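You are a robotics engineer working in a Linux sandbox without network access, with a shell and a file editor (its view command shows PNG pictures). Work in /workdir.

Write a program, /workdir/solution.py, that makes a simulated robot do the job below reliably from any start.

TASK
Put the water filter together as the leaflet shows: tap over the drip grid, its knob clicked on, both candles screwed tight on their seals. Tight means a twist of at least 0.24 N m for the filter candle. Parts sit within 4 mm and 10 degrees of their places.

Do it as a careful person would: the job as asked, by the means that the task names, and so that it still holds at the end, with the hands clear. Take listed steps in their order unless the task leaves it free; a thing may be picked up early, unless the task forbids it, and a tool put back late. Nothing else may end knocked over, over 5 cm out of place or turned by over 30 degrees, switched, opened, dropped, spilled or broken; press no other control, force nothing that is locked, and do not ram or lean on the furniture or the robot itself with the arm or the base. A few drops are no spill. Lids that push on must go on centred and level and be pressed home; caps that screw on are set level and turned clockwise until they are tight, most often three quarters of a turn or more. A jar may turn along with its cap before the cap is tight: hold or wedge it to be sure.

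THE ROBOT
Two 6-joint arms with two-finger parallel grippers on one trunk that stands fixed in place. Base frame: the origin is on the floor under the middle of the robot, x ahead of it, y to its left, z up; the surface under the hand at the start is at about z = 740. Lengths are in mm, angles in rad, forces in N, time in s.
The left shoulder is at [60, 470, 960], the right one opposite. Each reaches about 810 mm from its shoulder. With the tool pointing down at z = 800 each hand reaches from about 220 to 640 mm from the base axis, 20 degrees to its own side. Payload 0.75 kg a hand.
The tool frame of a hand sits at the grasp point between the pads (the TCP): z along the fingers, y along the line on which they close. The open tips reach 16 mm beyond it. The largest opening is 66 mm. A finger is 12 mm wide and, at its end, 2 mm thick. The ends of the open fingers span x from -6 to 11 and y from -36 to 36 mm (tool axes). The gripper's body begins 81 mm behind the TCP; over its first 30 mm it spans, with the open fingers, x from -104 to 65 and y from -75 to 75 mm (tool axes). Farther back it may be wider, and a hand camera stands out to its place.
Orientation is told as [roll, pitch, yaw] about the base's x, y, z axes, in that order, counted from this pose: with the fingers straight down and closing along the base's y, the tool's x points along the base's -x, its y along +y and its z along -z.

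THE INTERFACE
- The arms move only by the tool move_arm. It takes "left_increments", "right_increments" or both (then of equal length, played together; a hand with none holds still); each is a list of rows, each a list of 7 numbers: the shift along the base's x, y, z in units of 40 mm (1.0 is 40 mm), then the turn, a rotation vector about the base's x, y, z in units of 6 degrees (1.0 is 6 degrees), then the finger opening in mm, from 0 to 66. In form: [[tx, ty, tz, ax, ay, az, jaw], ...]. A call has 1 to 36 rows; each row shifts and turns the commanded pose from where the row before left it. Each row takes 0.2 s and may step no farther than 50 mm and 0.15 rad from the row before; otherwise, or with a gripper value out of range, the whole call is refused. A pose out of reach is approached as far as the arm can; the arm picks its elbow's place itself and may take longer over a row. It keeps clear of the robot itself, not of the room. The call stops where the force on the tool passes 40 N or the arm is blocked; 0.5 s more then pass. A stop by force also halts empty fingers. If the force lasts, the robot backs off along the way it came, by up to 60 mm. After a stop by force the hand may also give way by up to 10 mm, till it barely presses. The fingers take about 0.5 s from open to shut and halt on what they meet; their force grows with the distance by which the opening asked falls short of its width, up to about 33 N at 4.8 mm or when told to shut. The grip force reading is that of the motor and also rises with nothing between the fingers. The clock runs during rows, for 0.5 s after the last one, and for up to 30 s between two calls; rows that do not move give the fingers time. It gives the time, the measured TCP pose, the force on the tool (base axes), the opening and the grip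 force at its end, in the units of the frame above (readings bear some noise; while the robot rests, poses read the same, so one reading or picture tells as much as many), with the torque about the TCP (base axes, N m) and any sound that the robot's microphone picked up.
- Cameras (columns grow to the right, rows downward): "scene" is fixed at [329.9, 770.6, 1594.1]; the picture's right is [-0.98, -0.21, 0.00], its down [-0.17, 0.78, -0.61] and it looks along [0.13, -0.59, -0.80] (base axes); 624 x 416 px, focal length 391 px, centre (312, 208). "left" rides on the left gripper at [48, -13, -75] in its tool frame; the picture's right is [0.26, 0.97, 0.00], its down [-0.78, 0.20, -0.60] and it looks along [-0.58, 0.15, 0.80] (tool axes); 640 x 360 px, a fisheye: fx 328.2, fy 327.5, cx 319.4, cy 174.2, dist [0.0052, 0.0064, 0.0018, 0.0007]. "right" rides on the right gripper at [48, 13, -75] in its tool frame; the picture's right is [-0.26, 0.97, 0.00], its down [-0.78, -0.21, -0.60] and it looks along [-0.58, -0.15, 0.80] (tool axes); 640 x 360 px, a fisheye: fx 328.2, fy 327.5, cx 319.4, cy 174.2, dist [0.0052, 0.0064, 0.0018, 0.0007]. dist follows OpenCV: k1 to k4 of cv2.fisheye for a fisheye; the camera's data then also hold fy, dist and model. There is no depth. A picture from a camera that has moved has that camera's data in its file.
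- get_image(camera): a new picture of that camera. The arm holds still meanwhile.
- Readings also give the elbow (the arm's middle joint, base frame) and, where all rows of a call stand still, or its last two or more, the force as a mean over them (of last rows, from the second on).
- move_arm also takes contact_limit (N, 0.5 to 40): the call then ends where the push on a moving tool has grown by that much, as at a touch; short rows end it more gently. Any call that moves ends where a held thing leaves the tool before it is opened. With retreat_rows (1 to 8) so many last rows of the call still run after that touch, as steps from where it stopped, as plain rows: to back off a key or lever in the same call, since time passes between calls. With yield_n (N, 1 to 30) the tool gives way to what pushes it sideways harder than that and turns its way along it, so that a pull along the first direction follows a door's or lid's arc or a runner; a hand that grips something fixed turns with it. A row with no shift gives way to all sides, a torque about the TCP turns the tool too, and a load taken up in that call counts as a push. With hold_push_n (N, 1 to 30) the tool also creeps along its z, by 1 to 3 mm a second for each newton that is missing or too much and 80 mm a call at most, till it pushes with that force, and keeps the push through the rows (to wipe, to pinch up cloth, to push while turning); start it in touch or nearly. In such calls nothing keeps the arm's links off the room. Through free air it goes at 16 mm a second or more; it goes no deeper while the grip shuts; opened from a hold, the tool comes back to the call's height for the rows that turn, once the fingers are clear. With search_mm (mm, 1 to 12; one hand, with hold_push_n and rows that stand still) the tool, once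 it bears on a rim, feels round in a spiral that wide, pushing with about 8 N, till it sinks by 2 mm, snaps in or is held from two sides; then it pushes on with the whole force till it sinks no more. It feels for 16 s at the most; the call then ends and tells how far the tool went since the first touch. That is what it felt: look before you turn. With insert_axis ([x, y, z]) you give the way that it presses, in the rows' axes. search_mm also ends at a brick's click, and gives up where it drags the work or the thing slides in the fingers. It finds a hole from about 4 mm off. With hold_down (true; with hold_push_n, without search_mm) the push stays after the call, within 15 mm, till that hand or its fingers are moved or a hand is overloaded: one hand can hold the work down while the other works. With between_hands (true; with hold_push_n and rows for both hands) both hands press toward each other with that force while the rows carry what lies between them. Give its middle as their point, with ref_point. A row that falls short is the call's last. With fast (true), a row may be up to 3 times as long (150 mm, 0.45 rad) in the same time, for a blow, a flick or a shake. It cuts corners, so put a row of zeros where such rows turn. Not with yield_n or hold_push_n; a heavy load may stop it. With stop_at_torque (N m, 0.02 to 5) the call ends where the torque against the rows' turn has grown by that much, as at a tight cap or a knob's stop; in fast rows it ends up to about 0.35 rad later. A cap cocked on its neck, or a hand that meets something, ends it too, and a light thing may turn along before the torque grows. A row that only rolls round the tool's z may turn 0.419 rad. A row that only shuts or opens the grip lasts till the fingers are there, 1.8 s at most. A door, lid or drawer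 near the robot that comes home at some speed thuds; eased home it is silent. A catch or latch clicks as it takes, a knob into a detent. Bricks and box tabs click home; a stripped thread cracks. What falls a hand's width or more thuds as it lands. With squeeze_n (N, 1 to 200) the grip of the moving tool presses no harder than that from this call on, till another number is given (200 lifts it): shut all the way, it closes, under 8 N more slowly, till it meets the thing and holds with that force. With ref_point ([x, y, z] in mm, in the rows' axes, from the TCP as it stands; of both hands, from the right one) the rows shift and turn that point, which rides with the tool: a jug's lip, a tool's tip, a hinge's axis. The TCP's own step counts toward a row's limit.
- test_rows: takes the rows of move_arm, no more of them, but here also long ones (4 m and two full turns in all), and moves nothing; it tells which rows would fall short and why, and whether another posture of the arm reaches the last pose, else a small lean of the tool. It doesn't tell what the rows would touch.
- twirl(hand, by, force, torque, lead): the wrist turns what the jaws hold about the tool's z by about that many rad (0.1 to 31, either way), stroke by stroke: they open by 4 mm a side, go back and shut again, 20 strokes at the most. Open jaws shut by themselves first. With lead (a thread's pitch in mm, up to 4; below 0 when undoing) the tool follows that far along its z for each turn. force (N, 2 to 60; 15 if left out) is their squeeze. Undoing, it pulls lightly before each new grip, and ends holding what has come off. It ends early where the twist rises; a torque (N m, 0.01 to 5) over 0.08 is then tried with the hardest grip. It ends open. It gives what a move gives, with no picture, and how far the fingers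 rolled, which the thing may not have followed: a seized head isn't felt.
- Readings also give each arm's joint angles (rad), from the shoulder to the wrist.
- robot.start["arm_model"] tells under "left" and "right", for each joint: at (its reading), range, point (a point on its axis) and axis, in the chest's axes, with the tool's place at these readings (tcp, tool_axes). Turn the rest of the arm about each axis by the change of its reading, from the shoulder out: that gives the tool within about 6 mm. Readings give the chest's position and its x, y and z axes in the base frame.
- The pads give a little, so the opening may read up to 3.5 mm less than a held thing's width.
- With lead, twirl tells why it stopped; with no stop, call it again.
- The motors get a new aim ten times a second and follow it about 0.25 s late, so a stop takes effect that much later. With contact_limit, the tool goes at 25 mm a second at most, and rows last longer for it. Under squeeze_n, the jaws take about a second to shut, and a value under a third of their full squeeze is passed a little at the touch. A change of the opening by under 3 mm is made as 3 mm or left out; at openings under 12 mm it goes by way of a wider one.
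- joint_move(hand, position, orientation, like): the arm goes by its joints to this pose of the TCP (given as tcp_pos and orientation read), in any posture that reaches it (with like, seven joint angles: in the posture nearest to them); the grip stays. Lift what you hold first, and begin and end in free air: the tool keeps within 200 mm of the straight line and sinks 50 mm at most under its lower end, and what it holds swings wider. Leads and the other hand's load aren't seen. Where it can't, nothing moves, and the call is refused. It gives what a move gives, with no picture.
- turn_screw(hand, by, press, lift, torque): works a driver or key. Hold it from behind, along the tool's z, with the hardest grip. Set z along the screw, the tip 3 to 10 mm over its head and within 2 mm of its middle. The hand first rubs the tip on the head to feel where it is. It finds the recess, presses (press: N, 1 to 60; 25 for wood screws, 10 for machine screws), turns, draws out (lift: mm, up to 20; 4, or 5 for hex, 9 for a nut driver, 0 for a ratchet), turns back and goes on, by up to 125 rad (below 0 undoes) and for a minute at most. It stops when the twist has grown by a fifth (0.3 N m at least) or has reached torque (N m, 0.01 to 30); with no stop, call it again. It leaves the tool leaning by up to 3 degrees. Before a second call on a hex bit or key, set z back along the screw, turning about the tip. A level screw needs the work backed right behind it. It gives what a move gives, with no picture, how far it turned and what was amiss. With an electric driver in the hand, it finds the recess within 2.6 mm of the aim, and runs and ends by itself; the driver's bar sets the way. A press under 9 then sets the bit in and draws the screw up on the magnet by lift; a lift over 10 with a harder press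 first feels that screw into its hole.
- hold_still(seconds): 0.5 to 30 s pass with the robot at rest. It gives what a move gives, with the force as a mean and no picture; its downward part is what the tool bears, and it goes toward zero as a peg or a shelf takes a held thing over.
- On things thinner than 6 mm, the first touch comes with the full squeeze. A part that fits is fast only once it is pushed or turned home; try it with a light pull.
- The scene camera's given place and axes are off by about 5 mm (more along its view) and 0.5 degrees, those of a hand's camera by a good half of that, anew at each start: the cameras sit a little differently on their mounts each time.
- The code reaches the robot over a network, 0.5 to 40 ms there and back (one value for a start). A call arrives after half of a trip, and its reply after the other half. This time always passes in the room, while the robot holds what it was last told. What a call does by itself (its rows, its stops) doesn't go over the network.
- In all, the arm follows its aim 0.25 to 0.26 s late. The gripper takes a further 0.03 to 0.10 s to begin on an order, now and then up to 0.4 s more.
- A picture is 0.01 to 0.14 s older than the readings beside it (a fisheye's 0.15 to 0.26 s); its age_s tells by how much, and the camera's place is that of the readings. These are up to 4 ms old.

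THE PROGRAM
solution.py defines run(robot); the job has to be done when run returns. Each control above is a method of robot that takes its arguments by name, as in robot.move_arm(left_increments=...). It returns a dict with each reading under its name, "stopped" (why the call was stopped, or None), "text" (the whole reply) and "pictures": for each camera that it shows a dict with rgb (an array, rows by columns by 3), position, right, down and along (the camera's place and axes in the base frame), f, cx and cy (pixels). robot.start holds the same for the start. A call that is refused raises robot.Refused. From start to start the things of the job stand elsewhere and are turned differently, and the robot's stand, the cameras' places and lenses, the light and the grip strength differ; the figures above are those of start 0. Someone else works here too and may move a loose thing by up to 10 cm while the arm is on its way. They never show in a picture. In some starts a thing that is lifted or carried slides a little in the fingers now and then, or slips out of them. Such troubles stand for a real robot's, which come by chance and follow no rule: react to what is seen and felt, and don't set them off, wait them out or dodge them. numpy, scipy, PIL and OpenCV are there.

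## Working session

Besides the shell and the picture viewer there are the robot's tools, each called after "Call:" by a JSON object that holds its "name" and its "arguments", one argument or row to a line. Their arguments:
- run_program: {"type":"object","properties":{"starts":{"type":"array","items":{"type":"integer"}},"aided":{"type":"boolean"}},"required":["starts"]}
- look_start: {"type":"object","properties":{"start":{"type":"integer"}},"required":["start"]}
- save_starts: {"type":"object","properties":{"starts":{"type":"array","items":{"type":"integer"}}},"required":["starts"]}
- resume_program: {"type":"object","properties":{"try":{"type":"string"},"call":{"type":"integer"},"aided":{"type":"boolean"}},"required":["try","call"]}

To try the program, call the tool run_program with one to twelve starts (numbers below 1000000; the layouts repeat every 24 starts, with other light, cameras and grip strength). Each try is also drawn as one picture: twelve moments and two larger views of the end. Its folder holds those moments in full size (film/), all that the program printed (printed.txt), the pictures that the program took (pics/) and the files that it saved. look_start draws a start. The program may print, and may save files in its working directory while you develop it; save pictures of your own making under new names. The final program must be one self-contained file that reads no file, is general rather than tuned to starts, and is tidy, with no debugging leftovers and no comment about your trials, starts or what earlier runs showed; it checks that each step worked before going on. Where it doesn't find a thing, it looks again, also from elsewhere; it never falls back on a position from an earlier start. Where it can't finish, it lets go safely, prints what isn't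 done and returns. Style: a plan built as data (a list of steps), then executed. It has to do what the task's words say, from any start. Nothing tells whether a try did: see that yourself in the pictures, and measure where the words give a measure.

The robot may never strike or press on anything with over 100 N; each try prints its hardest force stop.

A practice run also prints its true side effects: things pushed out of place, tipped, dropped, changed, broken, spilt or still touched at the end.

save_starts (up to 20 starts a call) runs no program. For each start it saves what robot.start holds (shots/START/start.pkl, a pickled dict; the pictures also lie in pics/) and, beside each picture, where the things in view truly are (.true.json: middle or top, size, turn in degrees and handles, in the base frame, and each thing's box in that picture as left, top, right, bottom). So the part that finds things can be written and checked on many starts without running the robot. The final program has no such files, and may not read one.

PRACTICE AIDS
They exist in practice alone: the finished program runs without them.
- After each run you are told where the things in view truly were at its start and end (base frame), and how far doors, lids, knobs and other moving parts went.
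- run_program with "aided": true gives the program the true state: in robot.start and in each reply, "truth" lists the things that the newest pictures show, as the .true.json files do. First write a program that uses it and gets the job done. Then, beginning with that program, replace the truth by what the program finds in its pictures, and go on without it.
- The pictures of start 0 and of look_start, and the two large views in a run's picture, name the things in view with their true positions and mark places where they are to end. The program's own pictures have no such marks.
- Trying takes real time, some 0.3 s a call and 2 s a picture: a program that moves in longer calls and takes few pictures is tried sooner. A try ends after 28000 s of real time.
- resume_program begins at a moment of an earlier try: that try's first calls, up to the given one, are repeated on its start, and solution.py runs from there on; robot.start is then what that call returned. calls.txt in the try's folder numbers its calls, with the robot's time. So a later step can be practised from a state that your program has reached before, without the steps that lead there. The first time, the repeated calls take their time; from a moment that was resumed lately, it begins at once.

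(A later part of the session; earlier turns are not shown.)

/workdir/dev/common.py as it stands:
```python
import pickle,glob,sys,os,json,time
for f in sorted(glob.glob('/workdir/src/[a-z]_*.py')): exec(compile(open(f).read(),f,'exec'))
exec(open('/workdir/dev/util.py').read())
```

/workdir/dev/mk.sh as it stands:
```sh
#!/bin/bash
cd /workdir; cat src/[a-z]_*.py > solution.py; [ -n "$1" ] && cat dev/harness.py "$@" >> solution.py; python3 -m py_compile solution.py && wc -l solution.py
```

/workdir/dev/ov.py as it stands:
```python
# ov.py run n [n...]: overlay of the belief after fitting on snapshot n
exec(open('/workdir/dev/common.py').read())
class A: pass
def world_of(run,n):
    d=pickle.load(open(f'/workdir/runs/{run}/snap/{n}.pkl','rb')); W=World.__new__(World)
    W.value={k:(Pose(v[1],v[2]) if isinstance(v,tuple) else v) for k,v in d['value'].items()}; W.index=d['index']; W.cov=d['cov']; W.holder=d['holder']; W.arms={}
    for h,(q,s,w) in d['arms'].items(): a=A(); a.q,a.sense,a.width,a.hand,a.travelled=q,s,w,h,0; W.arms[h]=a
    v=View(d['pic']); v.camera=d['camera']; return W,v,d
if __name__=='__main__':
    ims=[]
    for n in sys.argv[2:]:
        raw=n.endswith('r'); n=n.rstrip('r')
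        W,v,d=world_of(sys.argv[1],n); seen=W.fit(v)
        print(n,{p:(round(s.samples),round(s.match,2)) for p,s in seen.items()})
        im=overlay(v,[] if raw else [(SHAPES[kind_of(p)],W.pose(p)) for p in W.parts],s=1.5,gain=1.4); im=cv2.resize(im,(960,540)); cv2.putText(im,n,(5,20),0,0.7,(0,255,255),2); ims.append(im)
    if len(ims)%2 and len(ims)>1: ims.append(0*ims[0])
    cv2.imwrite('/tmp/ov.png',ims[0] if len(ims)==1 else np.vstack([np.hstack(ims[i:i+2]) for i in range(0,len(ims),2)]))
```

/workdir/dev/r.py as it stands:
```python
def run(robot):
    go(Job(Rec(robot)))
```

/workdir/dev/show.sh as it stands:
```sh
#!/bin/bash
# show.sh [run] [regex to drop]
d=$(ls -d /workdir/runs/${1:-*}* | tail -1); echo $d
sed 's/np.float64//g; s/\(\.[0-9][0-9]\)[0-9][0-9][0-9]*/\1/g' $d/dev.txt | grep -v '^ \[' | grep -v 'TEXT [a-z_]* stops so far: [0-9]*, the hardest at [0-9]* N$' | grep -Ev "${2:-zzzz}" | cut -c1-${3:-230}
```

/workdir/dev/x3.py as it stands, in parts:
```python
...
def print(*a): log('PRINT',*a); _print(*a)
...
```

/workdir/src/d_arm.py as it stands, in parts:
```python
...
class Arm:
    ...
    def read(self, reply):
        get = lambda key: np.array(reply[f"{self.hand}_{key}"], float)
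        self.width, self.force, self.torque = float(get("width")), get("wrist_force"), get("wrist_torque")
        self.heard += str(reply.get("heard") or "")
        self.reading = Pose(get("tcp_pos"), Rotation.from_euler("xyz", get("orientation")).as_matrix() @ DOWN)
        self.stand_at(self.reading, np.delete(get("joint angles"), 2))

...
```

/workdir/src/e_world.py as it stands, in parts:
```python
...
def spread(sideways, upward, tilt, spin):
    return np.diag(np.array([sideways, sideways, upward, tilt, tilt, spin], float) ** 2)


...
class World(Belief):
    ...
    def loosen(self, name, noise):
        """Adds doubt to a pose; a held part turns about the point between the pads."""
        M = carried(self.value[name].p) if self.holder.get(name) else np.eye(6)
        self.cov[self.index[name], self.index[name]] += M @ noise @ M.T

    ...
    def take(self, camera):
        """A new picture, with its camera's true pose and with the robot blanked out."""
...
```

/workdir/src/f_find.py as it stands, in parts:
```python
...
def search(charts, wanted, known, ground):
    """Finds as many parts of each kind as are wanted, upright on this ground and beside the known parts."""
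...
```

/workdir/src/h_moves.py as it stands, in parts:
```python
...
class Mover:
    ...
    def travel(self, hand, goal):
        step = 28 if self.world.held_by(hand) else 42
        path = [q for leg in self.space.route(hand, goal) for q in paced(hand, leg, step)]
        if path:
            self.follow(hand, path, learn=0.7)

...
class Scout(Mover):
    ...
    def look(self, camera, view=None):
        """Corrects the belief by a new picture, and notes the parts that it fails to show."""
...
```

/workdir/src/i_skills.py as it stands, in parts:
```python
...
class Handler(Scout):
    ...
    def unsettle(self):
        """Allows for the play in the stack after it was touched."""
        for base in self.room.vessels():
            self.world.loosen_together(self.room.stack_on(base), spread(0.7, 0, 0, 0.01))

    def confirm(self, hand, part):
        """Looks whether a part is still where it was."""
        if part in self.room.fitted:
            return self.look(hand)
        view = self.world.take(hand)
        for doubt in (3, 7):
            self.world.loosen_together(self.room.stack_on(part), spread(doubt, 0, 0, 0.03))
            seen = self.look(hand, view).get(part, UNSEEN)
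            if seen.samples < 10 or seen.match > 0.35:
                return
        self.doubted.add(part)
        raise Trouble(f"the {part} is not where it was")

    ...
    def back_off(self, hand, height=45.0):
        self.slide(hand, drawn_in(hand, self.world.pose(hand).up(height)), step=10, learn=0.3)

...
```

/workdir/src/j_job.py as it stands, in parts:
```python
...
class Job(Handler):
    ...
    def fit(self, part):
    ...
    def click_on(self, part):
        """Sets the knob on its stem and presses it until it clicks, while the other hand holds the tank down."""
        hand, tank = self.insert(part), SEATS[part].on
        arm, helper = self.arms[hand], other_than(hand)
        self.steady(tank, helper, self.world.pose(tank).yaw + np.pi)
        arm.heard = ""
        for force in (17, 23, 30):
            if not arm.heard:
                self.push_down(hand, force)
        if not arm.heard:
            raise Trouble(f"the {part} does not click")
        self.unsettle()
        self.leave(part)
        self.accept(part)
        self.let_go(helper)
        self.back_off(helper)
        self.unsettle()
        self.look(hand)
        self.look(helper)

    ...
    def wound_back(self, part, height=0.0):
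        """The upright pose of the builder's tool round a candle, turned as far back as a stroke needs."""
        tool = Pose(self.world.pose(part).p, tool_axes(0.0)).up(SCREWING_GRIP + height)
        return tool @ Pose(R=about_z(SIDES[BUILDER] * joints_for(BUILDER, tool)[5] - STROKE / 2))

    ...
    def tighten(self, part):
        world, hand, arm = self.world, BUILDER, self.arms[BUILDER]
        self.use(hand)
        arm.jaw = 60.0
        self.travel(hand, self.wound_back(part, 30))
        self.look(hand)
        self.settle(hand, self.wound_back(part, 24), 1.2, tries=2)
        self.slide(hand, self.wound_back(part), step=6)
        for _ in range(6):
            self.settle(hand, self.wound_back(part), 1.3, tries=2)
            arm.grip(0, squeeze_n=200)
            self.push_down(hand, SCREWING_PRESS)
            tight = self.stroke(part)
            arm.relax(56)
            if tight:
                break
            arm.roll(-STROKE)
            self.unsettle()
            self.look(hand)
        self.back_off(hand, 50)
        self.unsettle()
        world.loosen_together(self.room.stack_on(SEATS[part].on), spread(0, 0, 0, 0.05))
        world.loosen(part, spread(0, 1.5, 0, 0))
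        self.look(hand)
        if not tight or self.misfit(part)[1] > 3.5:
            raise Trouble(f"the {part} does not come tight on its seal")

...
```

```bash
cd /workdir && dev/show.sh 024_start11 zzz 600 | grep -E 'look|SEARCH' | head -12 | cut -c1-500; dev/show.sh 024_start11 zzz 600 | grep -E 'look.*tap tank:' | head -12 | grep -oE 'look[0-9]+ [a-z]+|tap tank:[^;]*' | paste - -;  OMP_NUM_THREADS=1 python3 dev/ov.py 024_start11 2r 3r 37 41 37r 39
```

```text
   7 #3   look1 s [0. 0. 0.] [0. 0. 0.] 
   9 #3 SEARCH 0 1 2s ['stand', 'dish', 'lid'] stand 0.55 [608.  58.] -3.10; lid 0.54 [438. 503.] 0.00
  18 #5   look2 left [4.1 2.8 1.8] [-64.  52.  59.] stand:243/0.63/a50 m5.1 e8.0,0.9,-0.0 y-0.1; lid:112/0.52 m11.1 e13.7,753.0,0.0
  25 #7   look3 left [-2.   8.2 -0.6] [ -1.  -3. -16.] stand:126/0.58/a48 m3.7 e5.6,-1.8,-0.0 y-1.1; lid:50/0.65 m1.9 e14.9,751.7,0.0
  32 #9   look4 left [-0.  -0.  -0.1] [0. 0. 0.] lid:84/0.23 m0.0 e14.9,751.7,0.0; stand:16/0.42 m0.0 e5.6,-1.8,-0.0 y-1.1
  45 #13   look5 right [1.1 0.7 3.4] [45. 24.  6.] stand:182/0.63/a54 m0.9 e6.1,-2.5,-0.1 y-1.2; lid:83/0.36 m1.1 e14.5,750.7,0.0
  51 #15   look6 right [ 0.1 -4.4 -3.8] [-7.  1.  6.] stand:118/0.63/a18 m2.0 e7.5,-1.1,-0.0 y-0.8
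  57 #17   look7 right [-0.6  1.1 -1.2] [-3.  7.  4.] stand:88/0.64 m0.1 e7.6,-1.0,-0.0 y-0.8
  60 #18   look8 s [-2.1 10.4  4.5] [-11.  -4.   3.] stand:132/0.58/a17 m1.5 e8.1,-2.4,-0.0 y-0.6; lid:46/0.49 m1.0 e12.3,749.4,0.0
 206 #18 SEARCH 0 7 145s  stand 0.59 [607.  62.] -3.09; tap tank 0.43 [702. 314.] 3.09; dish 0.59 [426. 481.] 0.00; candle tank 0.63 [ 683. -157.] 1.49; lid 0.79 [ 423. -263.] -0.00; grid 0.73 [376. 127.] -0.00; knob 0.68 [389. 240.] -0.00; cage 0.74 [483. 277.] 0.00; cartridge 0.63 [716. 518.] 0.00; seal 0.72 [355.  10.] -0.00; seal 0.69 [376. -99.] -0.00; candle 0.69 [ 576. -325.] 0.00; candle 0.65 [ 455. -106.] 0.00
 219 #19   look9 s [1.7 2.4 2.2] [ 2. 11. -8.] stand:132/0.59/a18 m2.8 e6.0,-0.6,-0.1 y-1.0; candle tank:117/0.74/a17 m3.7 e4.9,0.8,0.0; tap tank:121/0.54/a17 m1.1 e7.2,-1.4,-0.0 y-0.2; dish:86/0.53 m6.9 e7.9,-5.4,-0.0; lid:47/0.82 m2.5 e3.0,0.2,0.0; candle 2:24/0.62 m0.6 e4.6,0.4,-0.0; cage:24/0.73 m5.7 e7.4,-1.3,-0.0; candle 1:24/0.65 m2.0 e2.8,0.1,0.0; seal 2:24/0.70 m3.3 e3.9,0.4,0.0; seal 1:22/0.76 m2.6 e4.8,-0.1,-0.0; cartridge:21/0.64 m6.6 e9.2,-3.5,-0.0; grid:17/0.84 m3.6 e6.1,-0.8,-0.0;
 229 #23   look10 left [-1.  -9.4  0.1] [ 4. -2. -3.] stand:249/0.49/a129 m0.1 e6.1,-0.6,-0.1 y-1.0; grid:94/0.74 m2.8 e5.7,2.0,-0.0; knob:60/0.59 m2.5 e5.8,1.0,-0.1; cage:46/0.22 m0.4 e27.7,45.0,-0.0; seal 1:44/0.77 m2.3 e5.3,2.2,-0.1
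look9 s	tap tank:121/0.54/a17 m1.1 e7.2,-1.4,-0.0 y-0.2
look12 left	tap tank:5/0.65/a9 m0.4 e7.3,-2.0,-0.0 y0.2
look15 s	tap tank:109/0.53 m0.4 e7.1,-2.6,-0.0 y-0.1
look16 left	tap tank:208/0.46/a26 m1.2 e7.8,-1.5,-0.1 y0.0
look23 left	tap tank:41/0.31/a7 m0.1 e7.8,-1.7,-0.0 y-0.4
look37 left	tap tank:148/0.23 m4.7 e10.4,-5.4,0.1 y-0.5
look38 left	tap tank:145/0.20 m1.5 e9.9,-4.0,0.1 y-0.5
look39 s	tap tank:119/0.55/a16 m1.3 e9.0,-3.0,0.1 y-1.2
look41 left	tap tank:160/0.37 m0.5 e8.6,-2.8,0.1 y-1.6
look45 left	tap tank:372/0.63/a37 m3.7 e3.8,0.4,-0.7 y-0.5
look46 s	tap tank:172/0.55/a15 m1.2 e3.5,1.3,0.2 y-0.7
look47 left	tap tank:22/0.13 m0.1 e3.6,1.2,0.2 y-0.7
2 {'stand': (243, np.float64(0.63)), 'lid': (112, np.float64(0.52))}
3 {'stand': (126, np.float64(0.58)), 'lid': (50, np.float64(0.65))}
37 {'candle tank': (184, np.float64(0.37)), 'tap tank': (148, np.float64(0.23)), 'cage': (50, np.float64(0.75)), 'candle 1': (11, np.float64(0.21)), 'stand': (9, np.float64(0.04))}
41 {'candle tank': (183, np.float64(0.54)), 'tap tank': (160, np.float64(0.37)), 'cage': (50, np.float64(0.72)), 'stand': (12, np.float64(0.6))}
37 {'candle tank': (184, np.float64(0.37)), 'tap tank': (148, np.float64(0.23)), 'cage': (50, np.float64(0.75)), 'candle 1': (11, np.float64(0.21)), 'stand': (9, np.float64(0.04))}
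39 {'stand': (148, np.float64(0.59)), 'tap tank': (119, np.float64(0.55)), 'candle tank': (119, np.float64(0.74)), 'dish': (86, np.float64(0.53)), 'cage': (26, np.float64(0.76)), 'candle 2': (25, np.float64(0.64)), 'cartridge': (21, np.float64(0.67)), 'grid': (18, np.float64(0.59)), 'candle 1': (14, np.float64(0.52)), 'knob': (13, np.float64(0.73))}
```

View /tmp/ov.png

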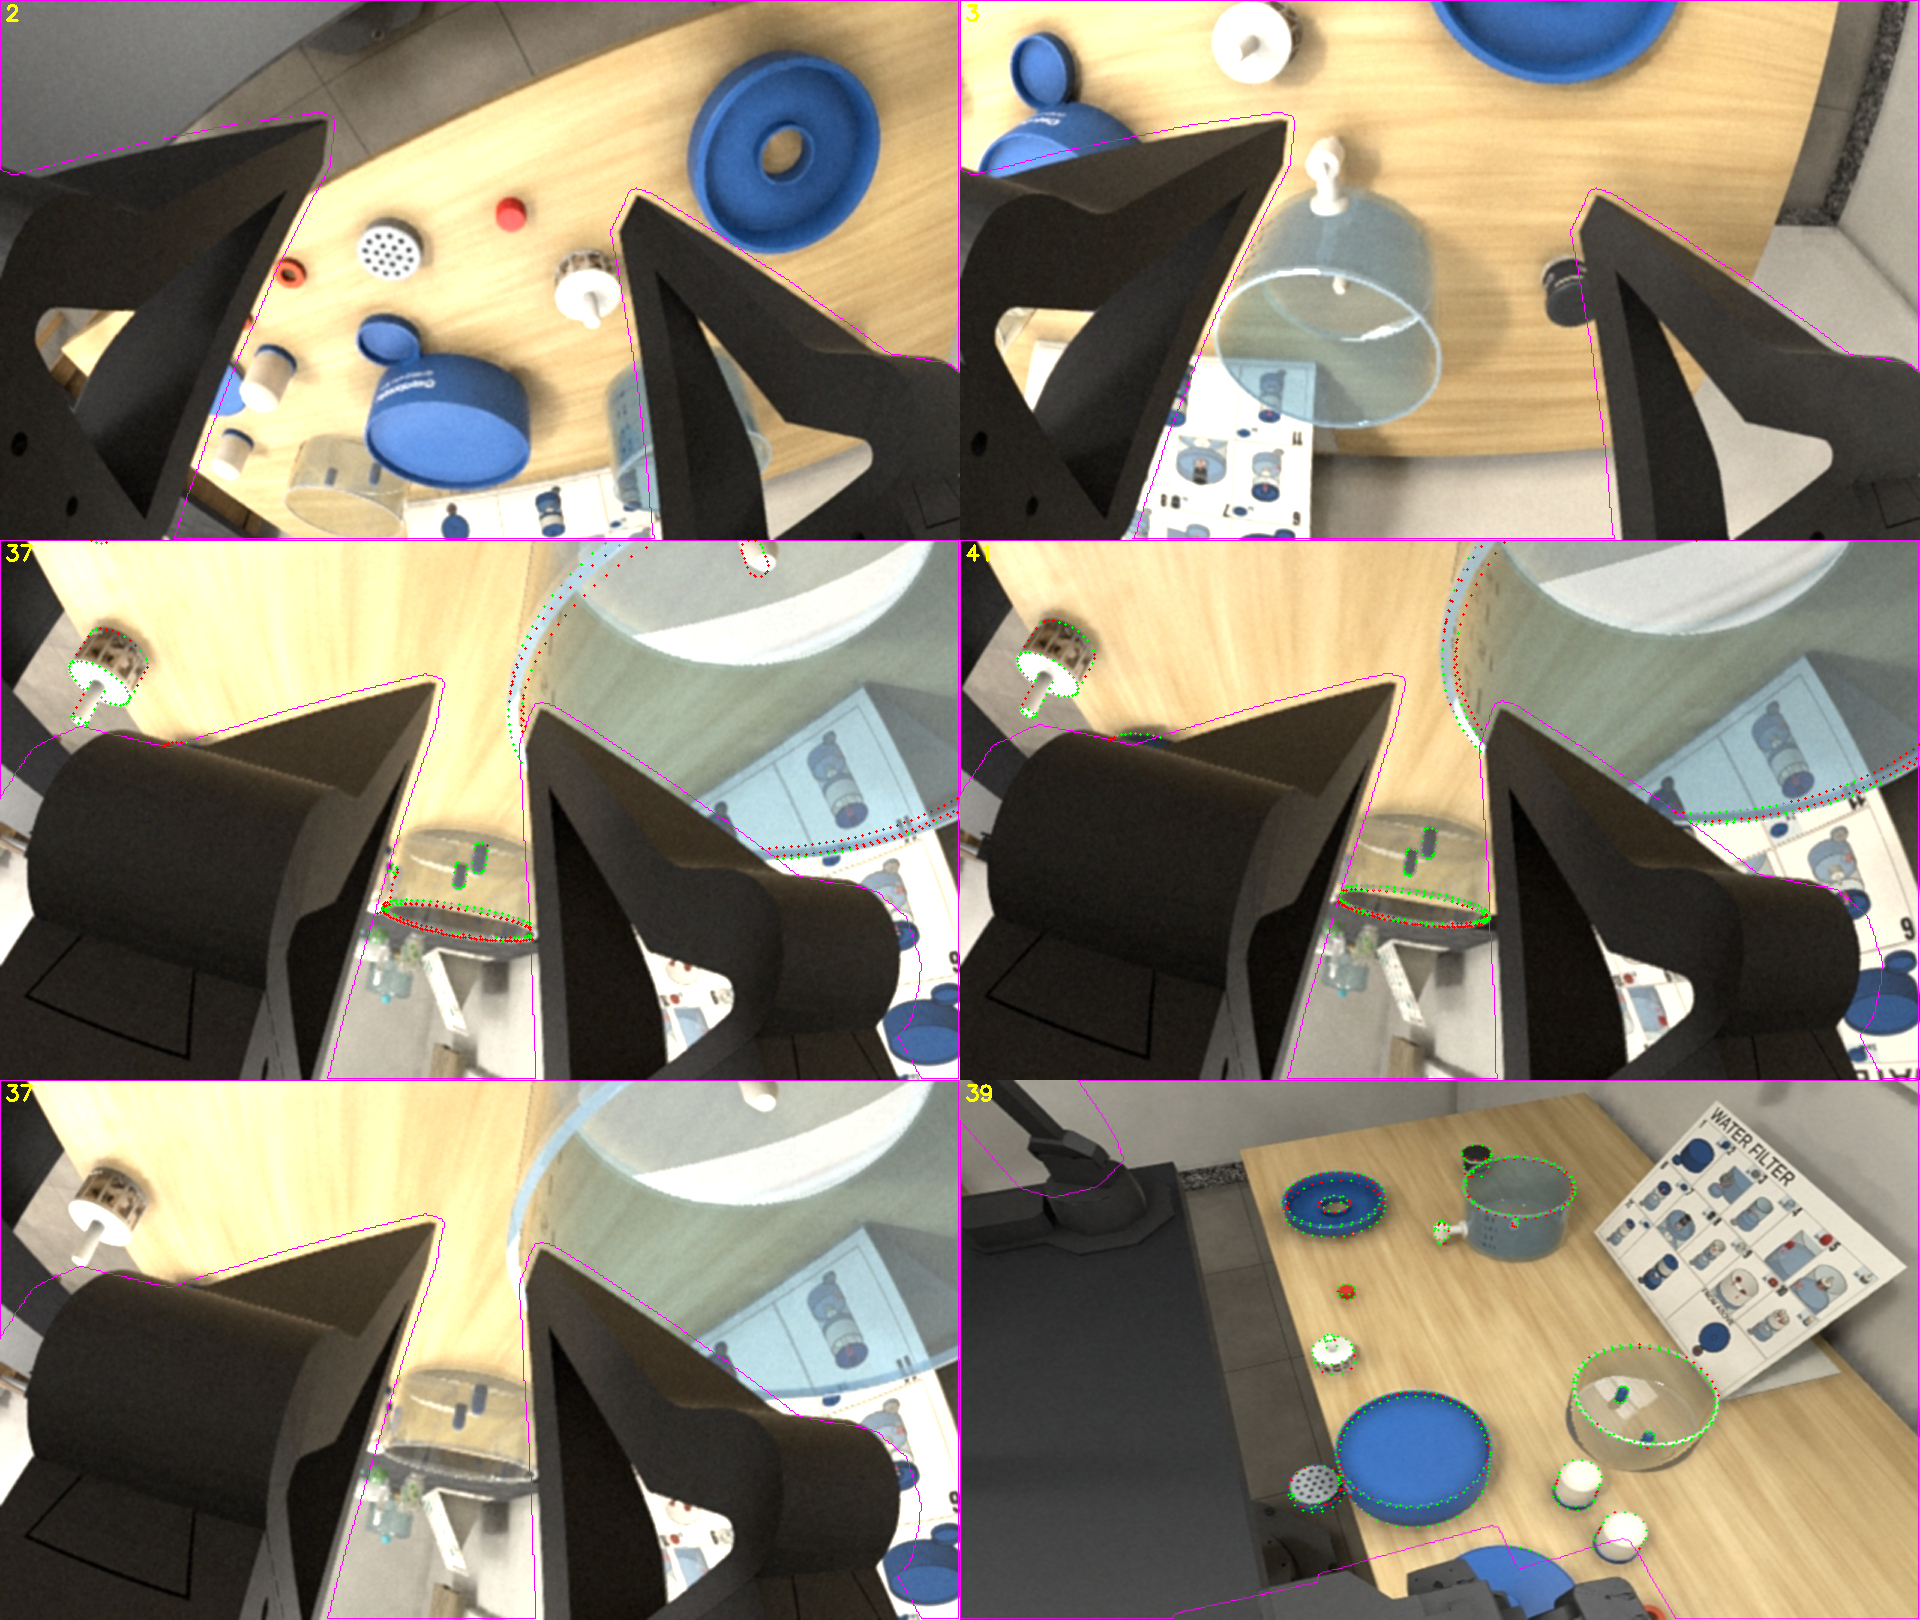

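```bash
cd /workdir && cat > dev/st.py <<'E'
# match statistics from logs: confirm looks (first look after PICK / DRAG / STEADY)
import re,sys,glob,numpy as np,collections
D=collections.defaultdict(list)
for f in sorted(sum([glob.glob(f'/workdir/runs/{r}_*/dev.txt') for r in sys.argv[1:]],[])):
    want=None
    for l in open(f):
        m=re.search(r'#\d+ (PICK|SET_DOWN) ([a-z 12]+?) (Grasp|\[)',l)
        if m: want=(m[1],m[2])
        m=re.search(r'#\d+ DRAG',l)
        if m: want=('DRAG','stand')
        if ' look' in l and want and not re.search(r'look\d+ s ',l):
            m=re.search(r'[ \]]'+want[1]+r':(\d+)/([\d.]+)',l)
            D[want[0],want[1].rstrip(' 12')].append((float(m[2]),int(m[1]),f.split('/')[-2][4:]+':'+re.search(r'look(\d+)',l)[1]) if m else (9,0,''))
            want=None
for k in sorted(D):
    v=sorted(D[k]); print(k,len(v),' '.join(f'{a:.2f}/{n}({w})' for a,n,w in v[:4] if a<9),'median',np.median([a for a,_,_ in v if a<9] or [0]),'unlisted',sum(a==9 for a,_,_ in v))
E
python3 dev/st.py 024 023 022
```

```text
('DRAG', 'stand') 21 0.39/143(start4:34) 0.42/124(start12:33) 0.42/142(start8:35) 0.42/145(start13:31) median 0.49 unlisted 0
('PICK', 'cage') 38 0.08/137(start14:25) 0.62/104(start11:55) 0.62/125(start6:22) 0.63/108(start5:50) median 0.69 unlisted 12
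('PICK', 'candle') 47 0.01/115(start18:28) 0.02/107(start8:22) 0.64/87(start15:106) 0.65/86(start8:101) median 0.73 unlisted 14
('PICK', 'candle tank') 19 0.56/191(start18:16) 0.58/164(start6:71) 0.60/167(start11:73) 0.60/188(start12:69) median 0.675 unlisted 1
('PICK', 'cartridge') 16 0.04/98(start19:63) 0.27/101(start7:65) 0.44/102(start7:67) 0.50/133(start15:68) median 0.665 unlisted 2
('PICK', 'dish') 16 0.39/262(start14:77) 0.43/290(start7:59) 0.45/249(start12:57) 0.47/282(start10:63) median 0.54 unlisted 0
('PICK', 'grid') 15 0.67/115(start18:10) 0.69/95(start13:10) 0.70/82(start9:10) 0.73/118(start6:10) median 0.74 unlisted 5
('PICK', 'knob') 19 0.35/75(start14:63) 0.39/83(start7:40) 0.42/91(start12:43) 0.50/82(start6:45) median 0.565 unlisted 3
('PICK', 'lid') 30 0.04/121(start9:16) 0.51/124(start14:131) 0.62/121(start6:16) 0.62/125(start5:16) median 0.655 unlisted 6
('PICK', 'seal') 58 0.70/145(start9:82) 0.72/134(start18:39) 0.74/126(start18:94) 0.74/132(start19:30) median 0.76 unlisted 22
('PICK', 'tap tank') 17 0.23/148(start11:37) 0.37/160(start11:41) 0.42/148(start13:35) 0.43/147(start4:37) median 0.51 unlisted 2
('SET_DOWN', 'cage') 23 0.69/121(start14:32) 0.70/134(start6:24) 0.70/138(start18:27) 0.71/107(start9:28) median 0.75 unlisted 1
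('SET_DOWN', 'candle') 17 0.52/50(start14:41) 0.70/84(start6:27) 0.70/112(start14:35) 0.71/89(start7:24) median 0.73 unlisted 2
('SET_DOWN', 'candle tank') 5 0.61/173(start18:18) 0.67/162(start14:21) 0.70/188(start8:81) 0.70/190(start8:77) median 0.7 unlisted 0
('SET_DOWN', 'knob') 4 0.49/77(start4:49) 0.50/76(start4:70) 0.51/81(start4:56) 0.62/82(start4:63) median 0.505 unlisted 0
('SET_DOWN', 'lid') 16 0.60/116(start14:50) 0.60/121(start14:133) 0.63/121(start11:20) 0.63/121(start6:18) median 0.65 unlisted 1
('SET_DOWN', 'seal') 30 0.69/113(start7:27) 0.73/125(start14:47) 0.77/118(start6:30) 0.77/118(start8:31) median 0.78 unlisted 3
('SET_DOWN', 'tap tank') 1 0.60/164(start8:41) median 0.6 unlisted 0
```

```bash
cd /workdir && python3 - <<'E'
def sub(f,a,b,n=1):
    s=open(f).read(); assert s.count(a)==n,(f,a,s.count(a)); open(f,'w').write(s.replace(a,b))
sub('src/i_skills.py','if seen.samples < 10 or seen.match > 0.35:','if seen.samples < 10 or seen.match > 0.3:')
sub('src/j_job.py','''        self.travel(hand, self.wound_back(part, 30))
        self.look(hand)
''','''        self.travel(hand, self.wound_back(part, 30))
        world.fit(world.take(hand))
''')
sub('src/j_job.py','''            self.unsettle()
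            self.look(hand)
        self.back_off(hand, 50)''','''            self.unsettle()
            world.fit(world.take(hand))
        self.back_off(hand, 50)''')
sub('src/j_job.py','''        world.loosen(part, spread(0, 1.5, 0, 0))
        self.look(hand)
''','''        world.loosen(part, spread(0, 1.5, 0, 0))
        world.fit(world.take(hand))
''')
E
dev/mk.sh dev/x3.py dev/r.py; df -h /workdir | tail -1; du -sh runs/024_start10; free -m
```

```text
2266 solution.py
/dev/vda        252G  4.9G   77G   6% /
159M	runs/024_start10
               total        used        free      shared  buff/cache   available
Mem:            3984         374        3356          13         487        3609
Swap:              0           0           0
```

Call:
{"name": "run_program", "arguments": {
  "starts": [113,116,117,118,119,120,121,122,123,124,127,128],
  "aided": true
}}

```text
start 113: the program ran to its end; ended at 1187 s after 557 calls; force stops 0; side effects: none; picture: runs/025_start113/film.png
truly, at the start (base frame, mm): filter stand middle [574.0, 63.0, 776.0], turned -94.0 degrees; drip grid middle [365.0, 110.0, 749.0], turned 56.0 degrees; tap tank middle [667.0, 312.0, 799.0], turned -87.0 degrees; stone cage middle [475.0, 289.0, 774.0], turned 68.0 degrees; middle dish middle [404.0, 440.0, 756.0], turned 89.0 degrees; carbon cartridge middle [731.0, 468.0, 765.0], turned 120.0 degrees; candle tank middle [681.0, -167.0, 788.0], turned -90.0 degrees; filter lid middle [421.0, -263.0, 762.0], turned 88.0 degrees; rubber seal middle [332.0, -2.0, 744.0], turned 89.0 degrees; rubber seal middle [367.0, -131.0, 744.0], turned 116.0 degrees; tap knob middle [394.0, 188.0, 749.0], turned 116.0 degrees; filter candle middle [450.0, -120.0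, 776.0], turned 110.0 degrees; filter candle middle [605.0, -313.0, 776.0], turned 94.0 degrees
truly, at the end (base frame, mm): filter stand middle [340.0, -126.0, 776.0], turned -94.0 degrees; drip grid middle [245.0, -119.0, 755.0], turned 72.0 degrees; tap tank middle [347.0, -128.0, 861.0], turned -93.0 degrees; stone cage middle [372.0, -130.0, 848.0], turned 73.0 degrees; middle dish middle [372.0, -131.0, 928.0], turned -63.0 degrees; carbon cartridge middle [372.0, -131.0, 909.0], turned 92.0 degrees; candle tank middle [371.0, -132.0, 983.0], turned -93.0 degrees; filter lid middle [371.0, -133.0, 1045.0], turned 86.0 degrees; tap knob middle [245.0, -122.0, 859.0], turned 148.0 degrees; filter candle middle [373.0, -90.0, 992.0], turned 94.0 degrees
Trouble in 'draw the stand within reach of both hands': the seal 2 is not where it was
Trouble in 'hang the cartridge in the dish': the left hand was stopped in row 10 (left hand): the held thing left the tool; the commanded pose is now the measured one
Trouble in 'hang the cartridge in the dish': the left hand was stopped in row 8 (left hand): the held thing left the tool; the commanded pose is now the measured one

start 116: the program ran to its end; ended at 1114 s after 509 calls; force stops 0; side effects: none; picture: runs/025_start116/film.png
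truly, at the start (base frame, mm): filter stand middle [560.0, 122.0, 776.0], turned -97.0 degrees; drip grid middle [368.0, 223.0, 749.0], turned 100.0 degrees; tap tank middle [662.0, 342.0, 799.0], turned -89.0 degrees; stone cage middle [466.0, 297.0, 774.0], turned 120.0 degrees; middle dish middle [425.0, 505.0, 756.0], turned 88.0 degrees; carbon cartridge middle [603.0, 487.0, 765.0], turned 121.0 degrees; candle tank middle [650.0, -147.0, 788.0], turned -86.0 degrees; filter lid middle [425.0, -255.0, 762.0], turned 92.0 degrees; rubber seal middle [343.0, 55.0, 744.0], turned 64.0 degrees; rubber seal middle [335.0, -101.0, 744.0], turned 123.0 degrees; tap knob middle [393.0, 371.0, 749.0], turned 61.0 degrees; filter candle middle [494.0, -72.0, 776.0], turned 112.0 degrees; filter candle middle [592.0, -345.0, 776.0], turned 55.0 degrees
truly, at the end (base frame, mm): filter stand middle [339.0, -135.0, 776.0], turned -100.0 degrees; drip grid middle [246.0, -118.0, 755.0], turned 94.0 degrees; tap tank middle [346.0, -136.0, 861.0], turned -101.0 degrees; stone cage middle [371.0, -141.0, 848.0], turned 121.0 degrees; middle dish middle [370.0, -141.0, 928.0], turned -106.0 degrees; carbon cartridge middle [370.0, -140.0, 909.0], turned 122.0 degrees; candle tank middle [369.0, -141.0, 983.0], turned -96.0 degrees; filter lid middle [369.0, -141.0, 1045.0], turned 92.0 degrees; tap knob middle [246.0, -116.0, 859.0], turned 94.0 degrees; filter candle middle [364.0, -183.0, 992.0], turned 121.0 degrees; filter candle middle [373.0, -99.0, 992.0], turned 51.0 degrees

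start 117: the program ran to its end; ended at 1128 s after 531 calls; force stops 0; side effects: none; picture: runs/025_start117/film.png
truly, at the start (base frame, mm): filter stand middle [618.0, 108.0, 776.0], turned -85.0 degrees; drip grid middle [364.0, 110.0, 749.0], turned 56.0 degrees; tap tank middle [658.0, 339.0, 799.0], turned -96.0 degrees; stone cage middle [467.0, 317.0, 774.0], turned 74.0 degrees; middle dish middle [411.0, 486.0, 756.0], turned 86.0 degrees; carbon cartridge middle [572.0, 534.0, 765.0], turned 111.0 degrees; candle tank middle [658.0, -164.0, 788.0], turned -88.0 degrees; filter lid middle [425.0, -251.0, 762.0], turned 92.0 degrees; rubber seal middle [442.0, 25.0, 744.0], turned 108.0 degrees; rubber seal middle [369.0, 5.0, 744.0], turned 89.0 degrees; tap knob middle [408.0, 182.0, 749.0], turned 82.0 degrees; filter candle middle [442.0, -63.0, 776.0], turned 96.0 degrees; filter candle middle [640.0, -328.0, 776.0], turned 90.0 degrees
truly, at the end (base frame, mm): filter stand middle [341.0, -132.0, 776.0], turned -84.0 degrees; drip grid middle [247.0, -142.0, 755.0], turned 86.0 degrees; tap tank middle [348.0, -133.0, 861.0], turned -84.0 degrees; stone cage middle [373.0, -131.0, 848.0], turned 72.0 degrees; middle dish middle [374.0, -131.0, 928.0], turned -82.0 degrees; carbon cartridge middle [374.0, -132.0, 909.0], turned 108.0 degrees; candle tank middle [375.0, -133.0, 983.0], turned -83.0 degrees; filter lid middle [374.0, -133.0, 1045.0], turned 91.0 degrees; tap knob middle [246.0, -143.0, 859.0], turned 128.0 degrees; filter candle middle [369.0, -91.0, 992.0], turned 113.0 degrees
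Trouble in 'set the tap tank on the stand, its tap over the grid': the left hand was stopped in row 7 (left hand): the held thing left the tool; the commanded pose is now the measured one

start 118: the program ran to its end; ended at 1108 s after 521 calls; force stops 0; side effects: none; picture: runs/025_start118/film.png
truly, at the start (base frame, mm): filter stand middle [593.0, 109.0, 776.0], turned -86.0 degrees; drip grid middle [396.0, 190.0, 749.0], turned 114.0 degrees; tap tank middle [672.0, 343.0, 799.0], turned -91.0 degrees; stone cage middle [498.0, 333.0, 774.0], turned 75.0 degrees; middle dish middle [421.0, 489.0, 756.0], turned 94.0 degrees; carbon cartridge middle [603.0, 511.0, 765.0], turned 80.0 degrees; candle tank middle [671.0, -138.0, 788.0], turned -100.0 degrees; filter lid middle [425.0, -292.0, 762.0], turned 100.0 degrees; rubber seal middle [395.0, 97.0, 744.0], turned 88.0 degrees; rubber seal middle [420.0, -90.0, 744.0], turned 95.0 degrees; tap knob middle [346.0, 288.0, 749.0], turned 101.0 degrees; filter candle middle [496.0, -111.0, 776.0], turned 91.0 degrees; filter candle middle [639.0, -311.0, 776.0], turned 76.0 degrees
truly, at the end (base frame, mm): filter stand middle [349.0, -134.0, 776.0], turned -86.0 degrees; drip grid middle [254.0, -141.0, 755.0], turned 143.0 degrees; tap tank middle [356.0, -135.0, 861.0], turned -85.0 degrees; stone cage middle [381.0, -133.0, 848.0], turned 59.0 degrees; middle dish middle [381.0, -134.0, 928.0], turned -55.0 degrees; carbon cartridge middle [381.0, -134.0, 909.0], turned 83.0 degrees; candle tank middle [381.0, -135.0, 983.0], turned -84.0 degrees; filter lid middle [381.0, -136.0, 1045.0], turned 99.0 degrees; tap knob middle [254.0, -143.0, 859.0], turned 161.0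 degrees; filter candle middle [376.0, -94.0, 992.0], turned 97.0 degrees

start 119: the program ran to its end; ended at 1270 s after 581 calls; force stops 0; side effects: none; picture: runs/025_start119/film.png
truly, at the start (base frame, mm): filter stand middle [572.0, 68.0, 776.0], turned -90.0 degrees; drip grid middle [342.0, 209.0, 749.0], turned 81.0 degrees; tap tank middle [667.0, 359.0, 799.0], turned -86.0 degrees; stone cage middle [490.0, 298.0, 774.0], turned 125.0 degrees; middle dish middle [431.0, 460.0, 756.0], turned 83.0 degrees; carbon cartridge middle [683.0, 528.0, 765.0], turned 116.0 degrees; candle tank middle [675.0, -164.0, 788.0], turned -93.0 degrees; filter lid middle [435.0, -296.0, 762.0], turned 80.0 degrees; rubber seal middle [514.0, -98.0, 744.0], turned 50.0 degrees; rubber seal middle [358.0, 6.0, 744.0], turned 57.0 degrees; tap knob middle [421.0, 203.0, 749.0], turned 106.0 degrees; filter candle middle [442.0, -91.0, 776.0], turned 81.0 degrees; filter candle middle [597.0, -327.0, 776.0], turned 86.0 degrees
truly, at the end (base frame, mm): filter stand middle [348.0, -125.0, 776.0], turned -93.0 degrees; drip grid middle [253.0, -120.0, 755.0], turned 58.0 degrees; tap tank middle [355.0, -128.0, 861.0], turned -90.0 degrees; stone cage middle [381.0, -129.0, 848.0], turned 131.0 degrees; middle dish middle [381.0, -129.0, 928.0], turned -88.0 degrees; carbon cartridge middle [381.0, -130.0, 909.0], turned 85.0 degrees; candle tank middle [380.0, -130.0, 983.0], turned -91.0 degrees; filter lid middle [380.0, -131.0, 1045.0], turned 80.0 degrees; rubber seal middle [380.0, -173.0, 951.0], turned 107.0 degrees; tap knob middle [253.0, -127.0, 859.0], turned 139.0 degrees; filter candle middle [381.0, -88.0, 992.0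], turned 88.0 degrees; filter candle middle [380.0, -172.0, 992.0], turned 120.0 degrees
Trouble in 'set the middle dish on the tap tank': the left hand was stopped in row 7 (left hand): the held thing left the tool; the commanded pose is now the measured one
Trouble in 'set a candle on the second stud': the candle 2 is not where it was

start 120: the program ran to its end; ended at 1104 s after 521 calls; force stops 0; side effects: none; picture: runs/025_start120/film.png
truly, at the start (base frame, mm): filter stand middle [607.0, 82.0, 776.0], turned -98.0 degrees; drip grid middle [382.0, 85.0, 749.0], turned 97.0 degrees; tap tank middle [663.0, 362.0, 799.0], turned -92.0 degrees; stone cage middle [456.0, 304.0, 774.0], turned 100.0 degrees; middle dish middle [418.0, 458.0, 756.0], turned 85.0 degrees; carbon cartridge middle [586.0, 526.0, 765.0], turned 101.0 degrees; candle tank middle [664.0, -151.0, 788.0], turned -81.0 degrees; filter lid middle [425.0, -275.0, 762.0], turned 86.0 degrees; rubber seal middle [338.0, 12.0, 744.0], turned 75.0 degrees; rubber seal middle [358.0, -71.0, 744.0], turned 77.0 degrees; tap knob middle [365.0, 183.0, 749.0], turned 120.0 degrees; filter candle middle [487.0, -99.0, 776.0], turned 85.0 degrees; filter candle middle [583.0, -337.0, 776.0], turned 81.0 degrees
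truly, at the end (base frame, mm): filter stand middle [350.0, -129.0, 776.0], turned -105.0 degrees; drip grid middle [258.0, -103.0, 755.0], turned 100.0 degrees; tap tank middle [356.0, -131.0, 861.0], turned -106.0 degrees; stone cage middle [382.0, -138.0, 848.0], turned 61.0 degrees; middle dish middle [379.0, -139.0, 928.0], turned -76.0 degrees; carbon cartridge middle [380.0, -138.0, 909.0], turned 95.0 degrees; candle tank middle [378.0, -139.0, 983.0], turned -113.0 degrees; filter lid middle [377.0, -139.0, 1045.0], turned 86.0 degrees; tap knob middle [258.0, -103.0, 859.0], turned 140.0 degrees; filter candle middle [362.0, -178.0, 992.0], turned 107.0 degrees; filter candle middle [394.0, -100.0, 992.0], turned 39.0 degrees

start 121: the program ran to its end; ended at 1160 s after 538 calls; force stops 0; side effects: none; picture: runs/025_start121/film.png
truly, at the start (base frame, mm): filter stand middle [590.0, 81.0, 776.0], turned -102.0 degrees; drip grid middle [378.0, 78.0, 749.0], turned 99.0 degrees; tap tank middle [661.0, 337.0, 799.0], turned -90.0 degrees; stone cage middle [466.0, 295.0, 774.0], turned 76.0 degrees; middle dish middle [425.0, 451.0, 756.0], turned 100.0 degrees; carbon cartridge middle [652.0, 508.0, 765.0], turned 91.0 degrees; candle tank middle [662.0, -147.0, 788.0], turned -92.0 degrees; filter lid middle [411.0, -269.0, 762.0], turned 95.0 degrees; rubber seal middle [348.0, -5.0, 744.0], turned 79.0 degrees; rubber seal middle [405.0, -94.0, 744.0], turned 98.0 degrees; tap knob middle [394.0, 232.0, 749.0], turned 60.0 degrees; filter candle middle [495.0, -107.0, 776.0], turned 76.0 degrees; filter candle middle [628.0, -295.0, 776.0], turned 90.0 degrees
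truly, at the end (base frame, mm): filter stand middle [343.0, -126.0, 776.0], turned -101.0 degrees; drip grid middle [250.0, -109.0, 755.0], turned 115.0 degrees; tap tank middle [352.0, -128.0, 861.0], turned -101.0 degrees; stone cage middle [376.0, -134.0, 848.0], turned 47.0 degrees; middle dish middle [376.0, -133.0, 928.0], turned -67.0 degrees; carbon cartridge middle [376.0, -134.0, 909.0], turned 74.0 degrees; candle tank middle [375.0, -134.0, 983.0], turned -99.0 degrees; filter lid middle [376.0, -135.0, 1045.0], turned 96.0 degrees; tap knob middle [252.0, -108.0, 859.0], turned 91.0 degrees; filter candle middle [382.0, -92.0, 992.0], turned 67.0 degrees

start 122: the program ran to its end; ended at 1084 s after 514 calls; force stops 0; side effects: none; picture: runs/025_start122/film.png
truly, at the start (base frame, mm): filter stand middle [604.0, 88.0, 776.0], turned -102.0 degrees; drip grid middle [388.0, 94.0, 749.0], turned 53.0 degrees; tap tank middle [658.0, 352.0, 799.0], turned -88.0 degrees; stone cage middle [488.0, 316.0, 774.0], turned 90.0 degrees; middle dish middle [406.0, 457.0, 756.0], turned 94.0 degrees; carbon cartridge middle [603.0, 539.0, 765.0], turned 105.0 degrees; candle tank middle [664.0, -158.0, 788.0], turned -90.0 degrees; filter lid middle [450.0, -265.0, 762.0], turned 104.0 degrees; rubber seal middle [376.0, 14.0, 744.0], turned 86.0 degrees; rubber seal middle [345.0, -38.0, 744.0], turned 94.0 degrees; tap knob middle [347.0, 286.0, 749.0], turned 102.0 degrees; filter candle middle [445.0, -101.0, 776.0], turned 86.0 degrees; filter candle middle [626.0, -328.0, 776.0], turned 65.0 degrees
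truly, at the end (base frame, mm): filter stand middle [345.0, -118.0, 776.0], turned -101.0 degrees; drip grid middle [251.0, -100.0, 755.0], turned 64.0 degrees; tap tank middle [351.0, -118.0, 861.0], turned -101.0 degrees; stone cage middle [377.0, -123.0, 848.0], turned 91.0 degrees; middle dish middle [376.0, -122.0, 928.0], turned -55.0 degrees; carbon cartridge middle [375.0, -122.0, 909.0], turned 107.0 degrees; candle tank middle [375.0, -122.0, 983.0], turned -96.0 degrees; filter lid middle [375.0, -122.0, 1045.0], turned 108.0 degrees; tap knob middle [251.0, -99.0, 859.0], turned 147.0 degrees; filter candle middle [370.0, -164.0, 992.0], turned 87.0 degrees; filter candle middle [379.0, -80.0, 992.0], turned 58.0 degrees
Trouble in 'draw the stand within reach of both hands': the candle 2 is not where it was

start 123: the program ran to its end; ended at 1169 s after 550 calls; force stops 0; side effects: none; picture: runs/025_start123/film.png
truly, at the start (base frame, mm): filter stand middle [625.0, 101.0, 776.0], turned -81.0 degrees; drip grid middle [420.0, 142.0, 749.0], turned 120.0 degrees; tap tank middle [661.0, 354.0, 799.0], turned -92.0 degrees; stone cage middle [465.0, 272.0, 774.0], turned 71.0 degrees; middle dish middle [422.0, 448.0, 756.0], turned 97.0 degrees; carbon cartridge middle [578.0, 526.0, 765.0], turned 108.0 degrees; candle tank middle [649.0, -144.0, 788.0], turned -97.0 degrees; filter lid middle [408.0, -251.0, 762.0], turned 97.0 degrees; rubber seal middle [367.0, 20.0, 744.0], turned 82.0 degrees; rubber seal middle [341.0, -102.0, 744.0], turned 121.0 degrees; tap knob middle [363.0, 221.0, 749.0], turned 84.0 degrees; filter candle middle [477.0, -88.0, 776.0], turned 100.0 degrees; filter candle middle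 [625.0, -344.0, 776.0], turned 125.0 degrees
truly, at the end (base frame, mm): filter stand middle [352.0, -126.0, 776.0], turned -81.0 degrees; drip grid middle [259.0, -141.0, 755.0], turned 120.0 degrees; tap tank middle [359.0, -125.0, 861.0], turned -81.0 degrees; stone cage middle [384.0, -121.0, 848.0], turned 73.0 degrees; middle dish middle [383.0, -120.0, 928.0], turned -51.0 degrees; carbon cartridge middle [383.0, -120.0, 909.0], turned 110.0 degrees; candle tank middle [382.0, -120.0, 983.0], turned -73.0 degrees; filter lid middle [382.0, -121.0, 1045.0], turned 97.0 degrees; rubber seal middle [394.0, -160.0, 951.0], turned -161.0 degrees; tap knob middle [258.0, -141.0, 859.0], turned 146.0 degrees; filter candle middle [394.0, -160.0, 992.0], turned 165.0 degrees

start 124: the program ran to its end; ended at 1139 s after 535 calls; force stops 0; side effects: none; picture: runs/025_start124/film.png
truly, at the start (base frame, mm): filter stand middle [572.0, 76.0, 776.0], turned -88.0 degrees; drip grid middle [352.0, 203.0, 749.0], turned 108.0 degrees; tap tank middle [657.0, 322.0, 799.0], turned -90.0 degrees; stone cage middle [470.0, 242.0, 774.0], turned 53.0 degrees; middle dish middle [426.0, 506.0, 756.0], turned 94.0 degrees; carbon cartridge middle [691.0, 468.0, 765.0], turned 100.0 degrees; candle tank middle [667.0, -162.0, 788.0], turned -93.0 degrees; filter lid middle [439.0, -253.0, 762.0], turned 78.0 degrees; rubber seal middle [342.0, 125.0, 744.0], turned 66.0 degrees; rubber seal middle [390.0, -4.0, 744.0], turned 120.0 degrees; tap knob middle [453.0, 346.0, 749.0], turned 121.0 degrees; filter candle middle [435.0, -87.0, 776.0], turned 89.0 degrees; filter candle middle [623.0, -346.0, 776.0], turned 97.0 degrees
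truly, at the end (base frame, mm): filter stand middle [347.0, -131.0, 776.0], turned -90.0 degrees; drip grid middle [252.0, -131.0, 755.0], turned 130.0 degrees; tap tank middle [355.0, -127.0, 861.0], turned -96.0 degrees; stone cage middle [380.0, -130.0, 848.0], turned 38.0 degrees; middle dish middle [380.0, -129.0, 928.0], turned -73.0 degrees; carbon cartridge middle [380.0, -129.0, 909.0], turned 84.0 degrees; candle tank middle [380.0, -129.0, 983.0], turned -89.0 degrees; filter lid middle [379.0, -129.0, 1045.0], turned 82.0 degrees; rubber seal middle [380.0, -170.0, 951.0], turned 130.0 degrees; tap knob middle [253.0, -117.0, 859.0], turned 136.0 degrees; filter candle middle [380.0, -171.0, 992.0], turned 98.0 degrees; filter candle middle [379.0, -87.0, 992.0], turned 87.0 degrees

start 127: the program ran to its end; ended at 1111 s after 526 calls; force stops 0; side effects: none; picture: runs/025_start127/film.png
truly, at the start (base frame, mm): filter stand middle [585.0, 80.0, 776.0], turned -92.0 degrees; drip grid middle [375.0, 216.0, 749.0], turned 83.0 degrees; tap tank middle [654.0, 339.0, 799.0], turned -91.0 degrees; stone cage middle [487.0, 239.0, 774.0], turned 96.0 degrees; middle dish middle [418.0, 444.0, 756.0], turned 89.0 degrees; carbon cartridge middle [645.0, 489.0, 765.0], turned 89.0 degrees; candle tank middle [669.0, -167.0, 788.0], turned -88.0 degrees; filter lid middle [435.0, -291.0, 762.0], turned 105.0 degrees; rubber seal middle [372.0, 53.0, 744.0], turned 79.0 degrees; rubber seal middle [369.0, -66.0, 744.0], turned 73.0 degrees; tap knob middle [349.0, 302.0, 749.0], turned 83.0 degrees; filter candle middle [484.0, -74.0, 776.0], turned 96.0 degrees; filter candle middle [642.0, -311.0, 776.0], turned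 91.0 degrees
truly, at the end (base frame, mm): filter stand middle [359.0, -128.0, 776.0], turned -92.0 degrees; drip grid middle [264.0, -126.0, 755.0], turned 102.0 degrees; tap tank middle [366.0, -128.0, 861.0], turned -92.0 degrees; stone cage middle [392.0, -130.0, 848.0], turned 94.0 degrees; middle dish middle [391.0, -128.0, 928.0], turned -63.0 degrees; carbon cartridge middle [392.0, -128.0, 909.0], turned 87.0 degrees; candle tank middle [390.0, -128.0, 983.0], turned -90.0 degrees; filter lid middle [391.0, -128.0, 1045.0], turned 106.0 degrees; tap knob middle [264.0, -125.0, 859.0], turned 127.0 degrees; filter candle middle [390.0, -86.0, 992.0], turned 112.0 degrees
Trouble in 'lay the drip grid in the tray': the grid is not where it was

start 128: the program ran to its end; ended at 1136 s after 529 calls; force stops 0; side effects: none; picture: runs/025_start128/film.png
truly, at the start (base frame, mm): filter stand middle [567.0, 77.0, 776.0], turned -79.0 degrees; drip grid middle [365.0, 104.0, 749.0], turned 63.0 degrees; tap tank middle [664.0, 365.0, 799.0], turned -88.0 degrees; stone cage middle [457.0, 294.0, 774.0], turned 94.0 degrees; middle dish middle [434.0, 454.0, 756.0], turned 85.0 degrees; carbon cartridge middle [725.0, 524.0, 765.0], turned 81.0 degrees; candle tank middle [682.0, -160.0, 788.0], turned -89.0 degrees; filter lid middle [438.0, -295.0, 762.0], turned 94.0 degrees; rubber seal middle [345.0, 25.0, 744.0], turned 82.0 degrees; rubber seal middle [337.0, -75.0, 744.0], turned 99.0 degrees; tap knob middle [363.0, 182.0, 749.0], turned 85.0 degrees; filter candle middle [465.0, -113.0, 776.0], turned 84.0 degrees; filter candle middle [603.0, -337.0, 776.0], turned 109.0 degrees
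truly, at the end (base frame, mm): filter stand middle [341.0, -139.0, 776.0], turned -78.0 degrees; drip grid middle [248.0, -159.0, 755.0], turned 92.0 degrees; tap tank middle [350.0, -135.0, 861.0], turned -81.0 degrees; stone cage middle [375.0, -132.0, 848.0], turned 78.0 degrees; middle dish middle [375.0, -133.0, 928.0], turned -66.0 degrees; carbon cartridge middle [375.0, -133.0, 909.0], turned 50.0 degrees; candle tank middle [375.0, -134.0, 983.0], turned -77.0 degrees; filter lid middle [375.0, -135.0, 1045.0], turned 93.0 degrees; tap knob middle [249.0, -152.0, 859.0], turned 143.0 degrees; filter candle middle [384.0, -175.0, 992.0], turned 105.0 degrees; filter candle middle [365.0, -93.0, 992.0], turned 129.0 degrees
```

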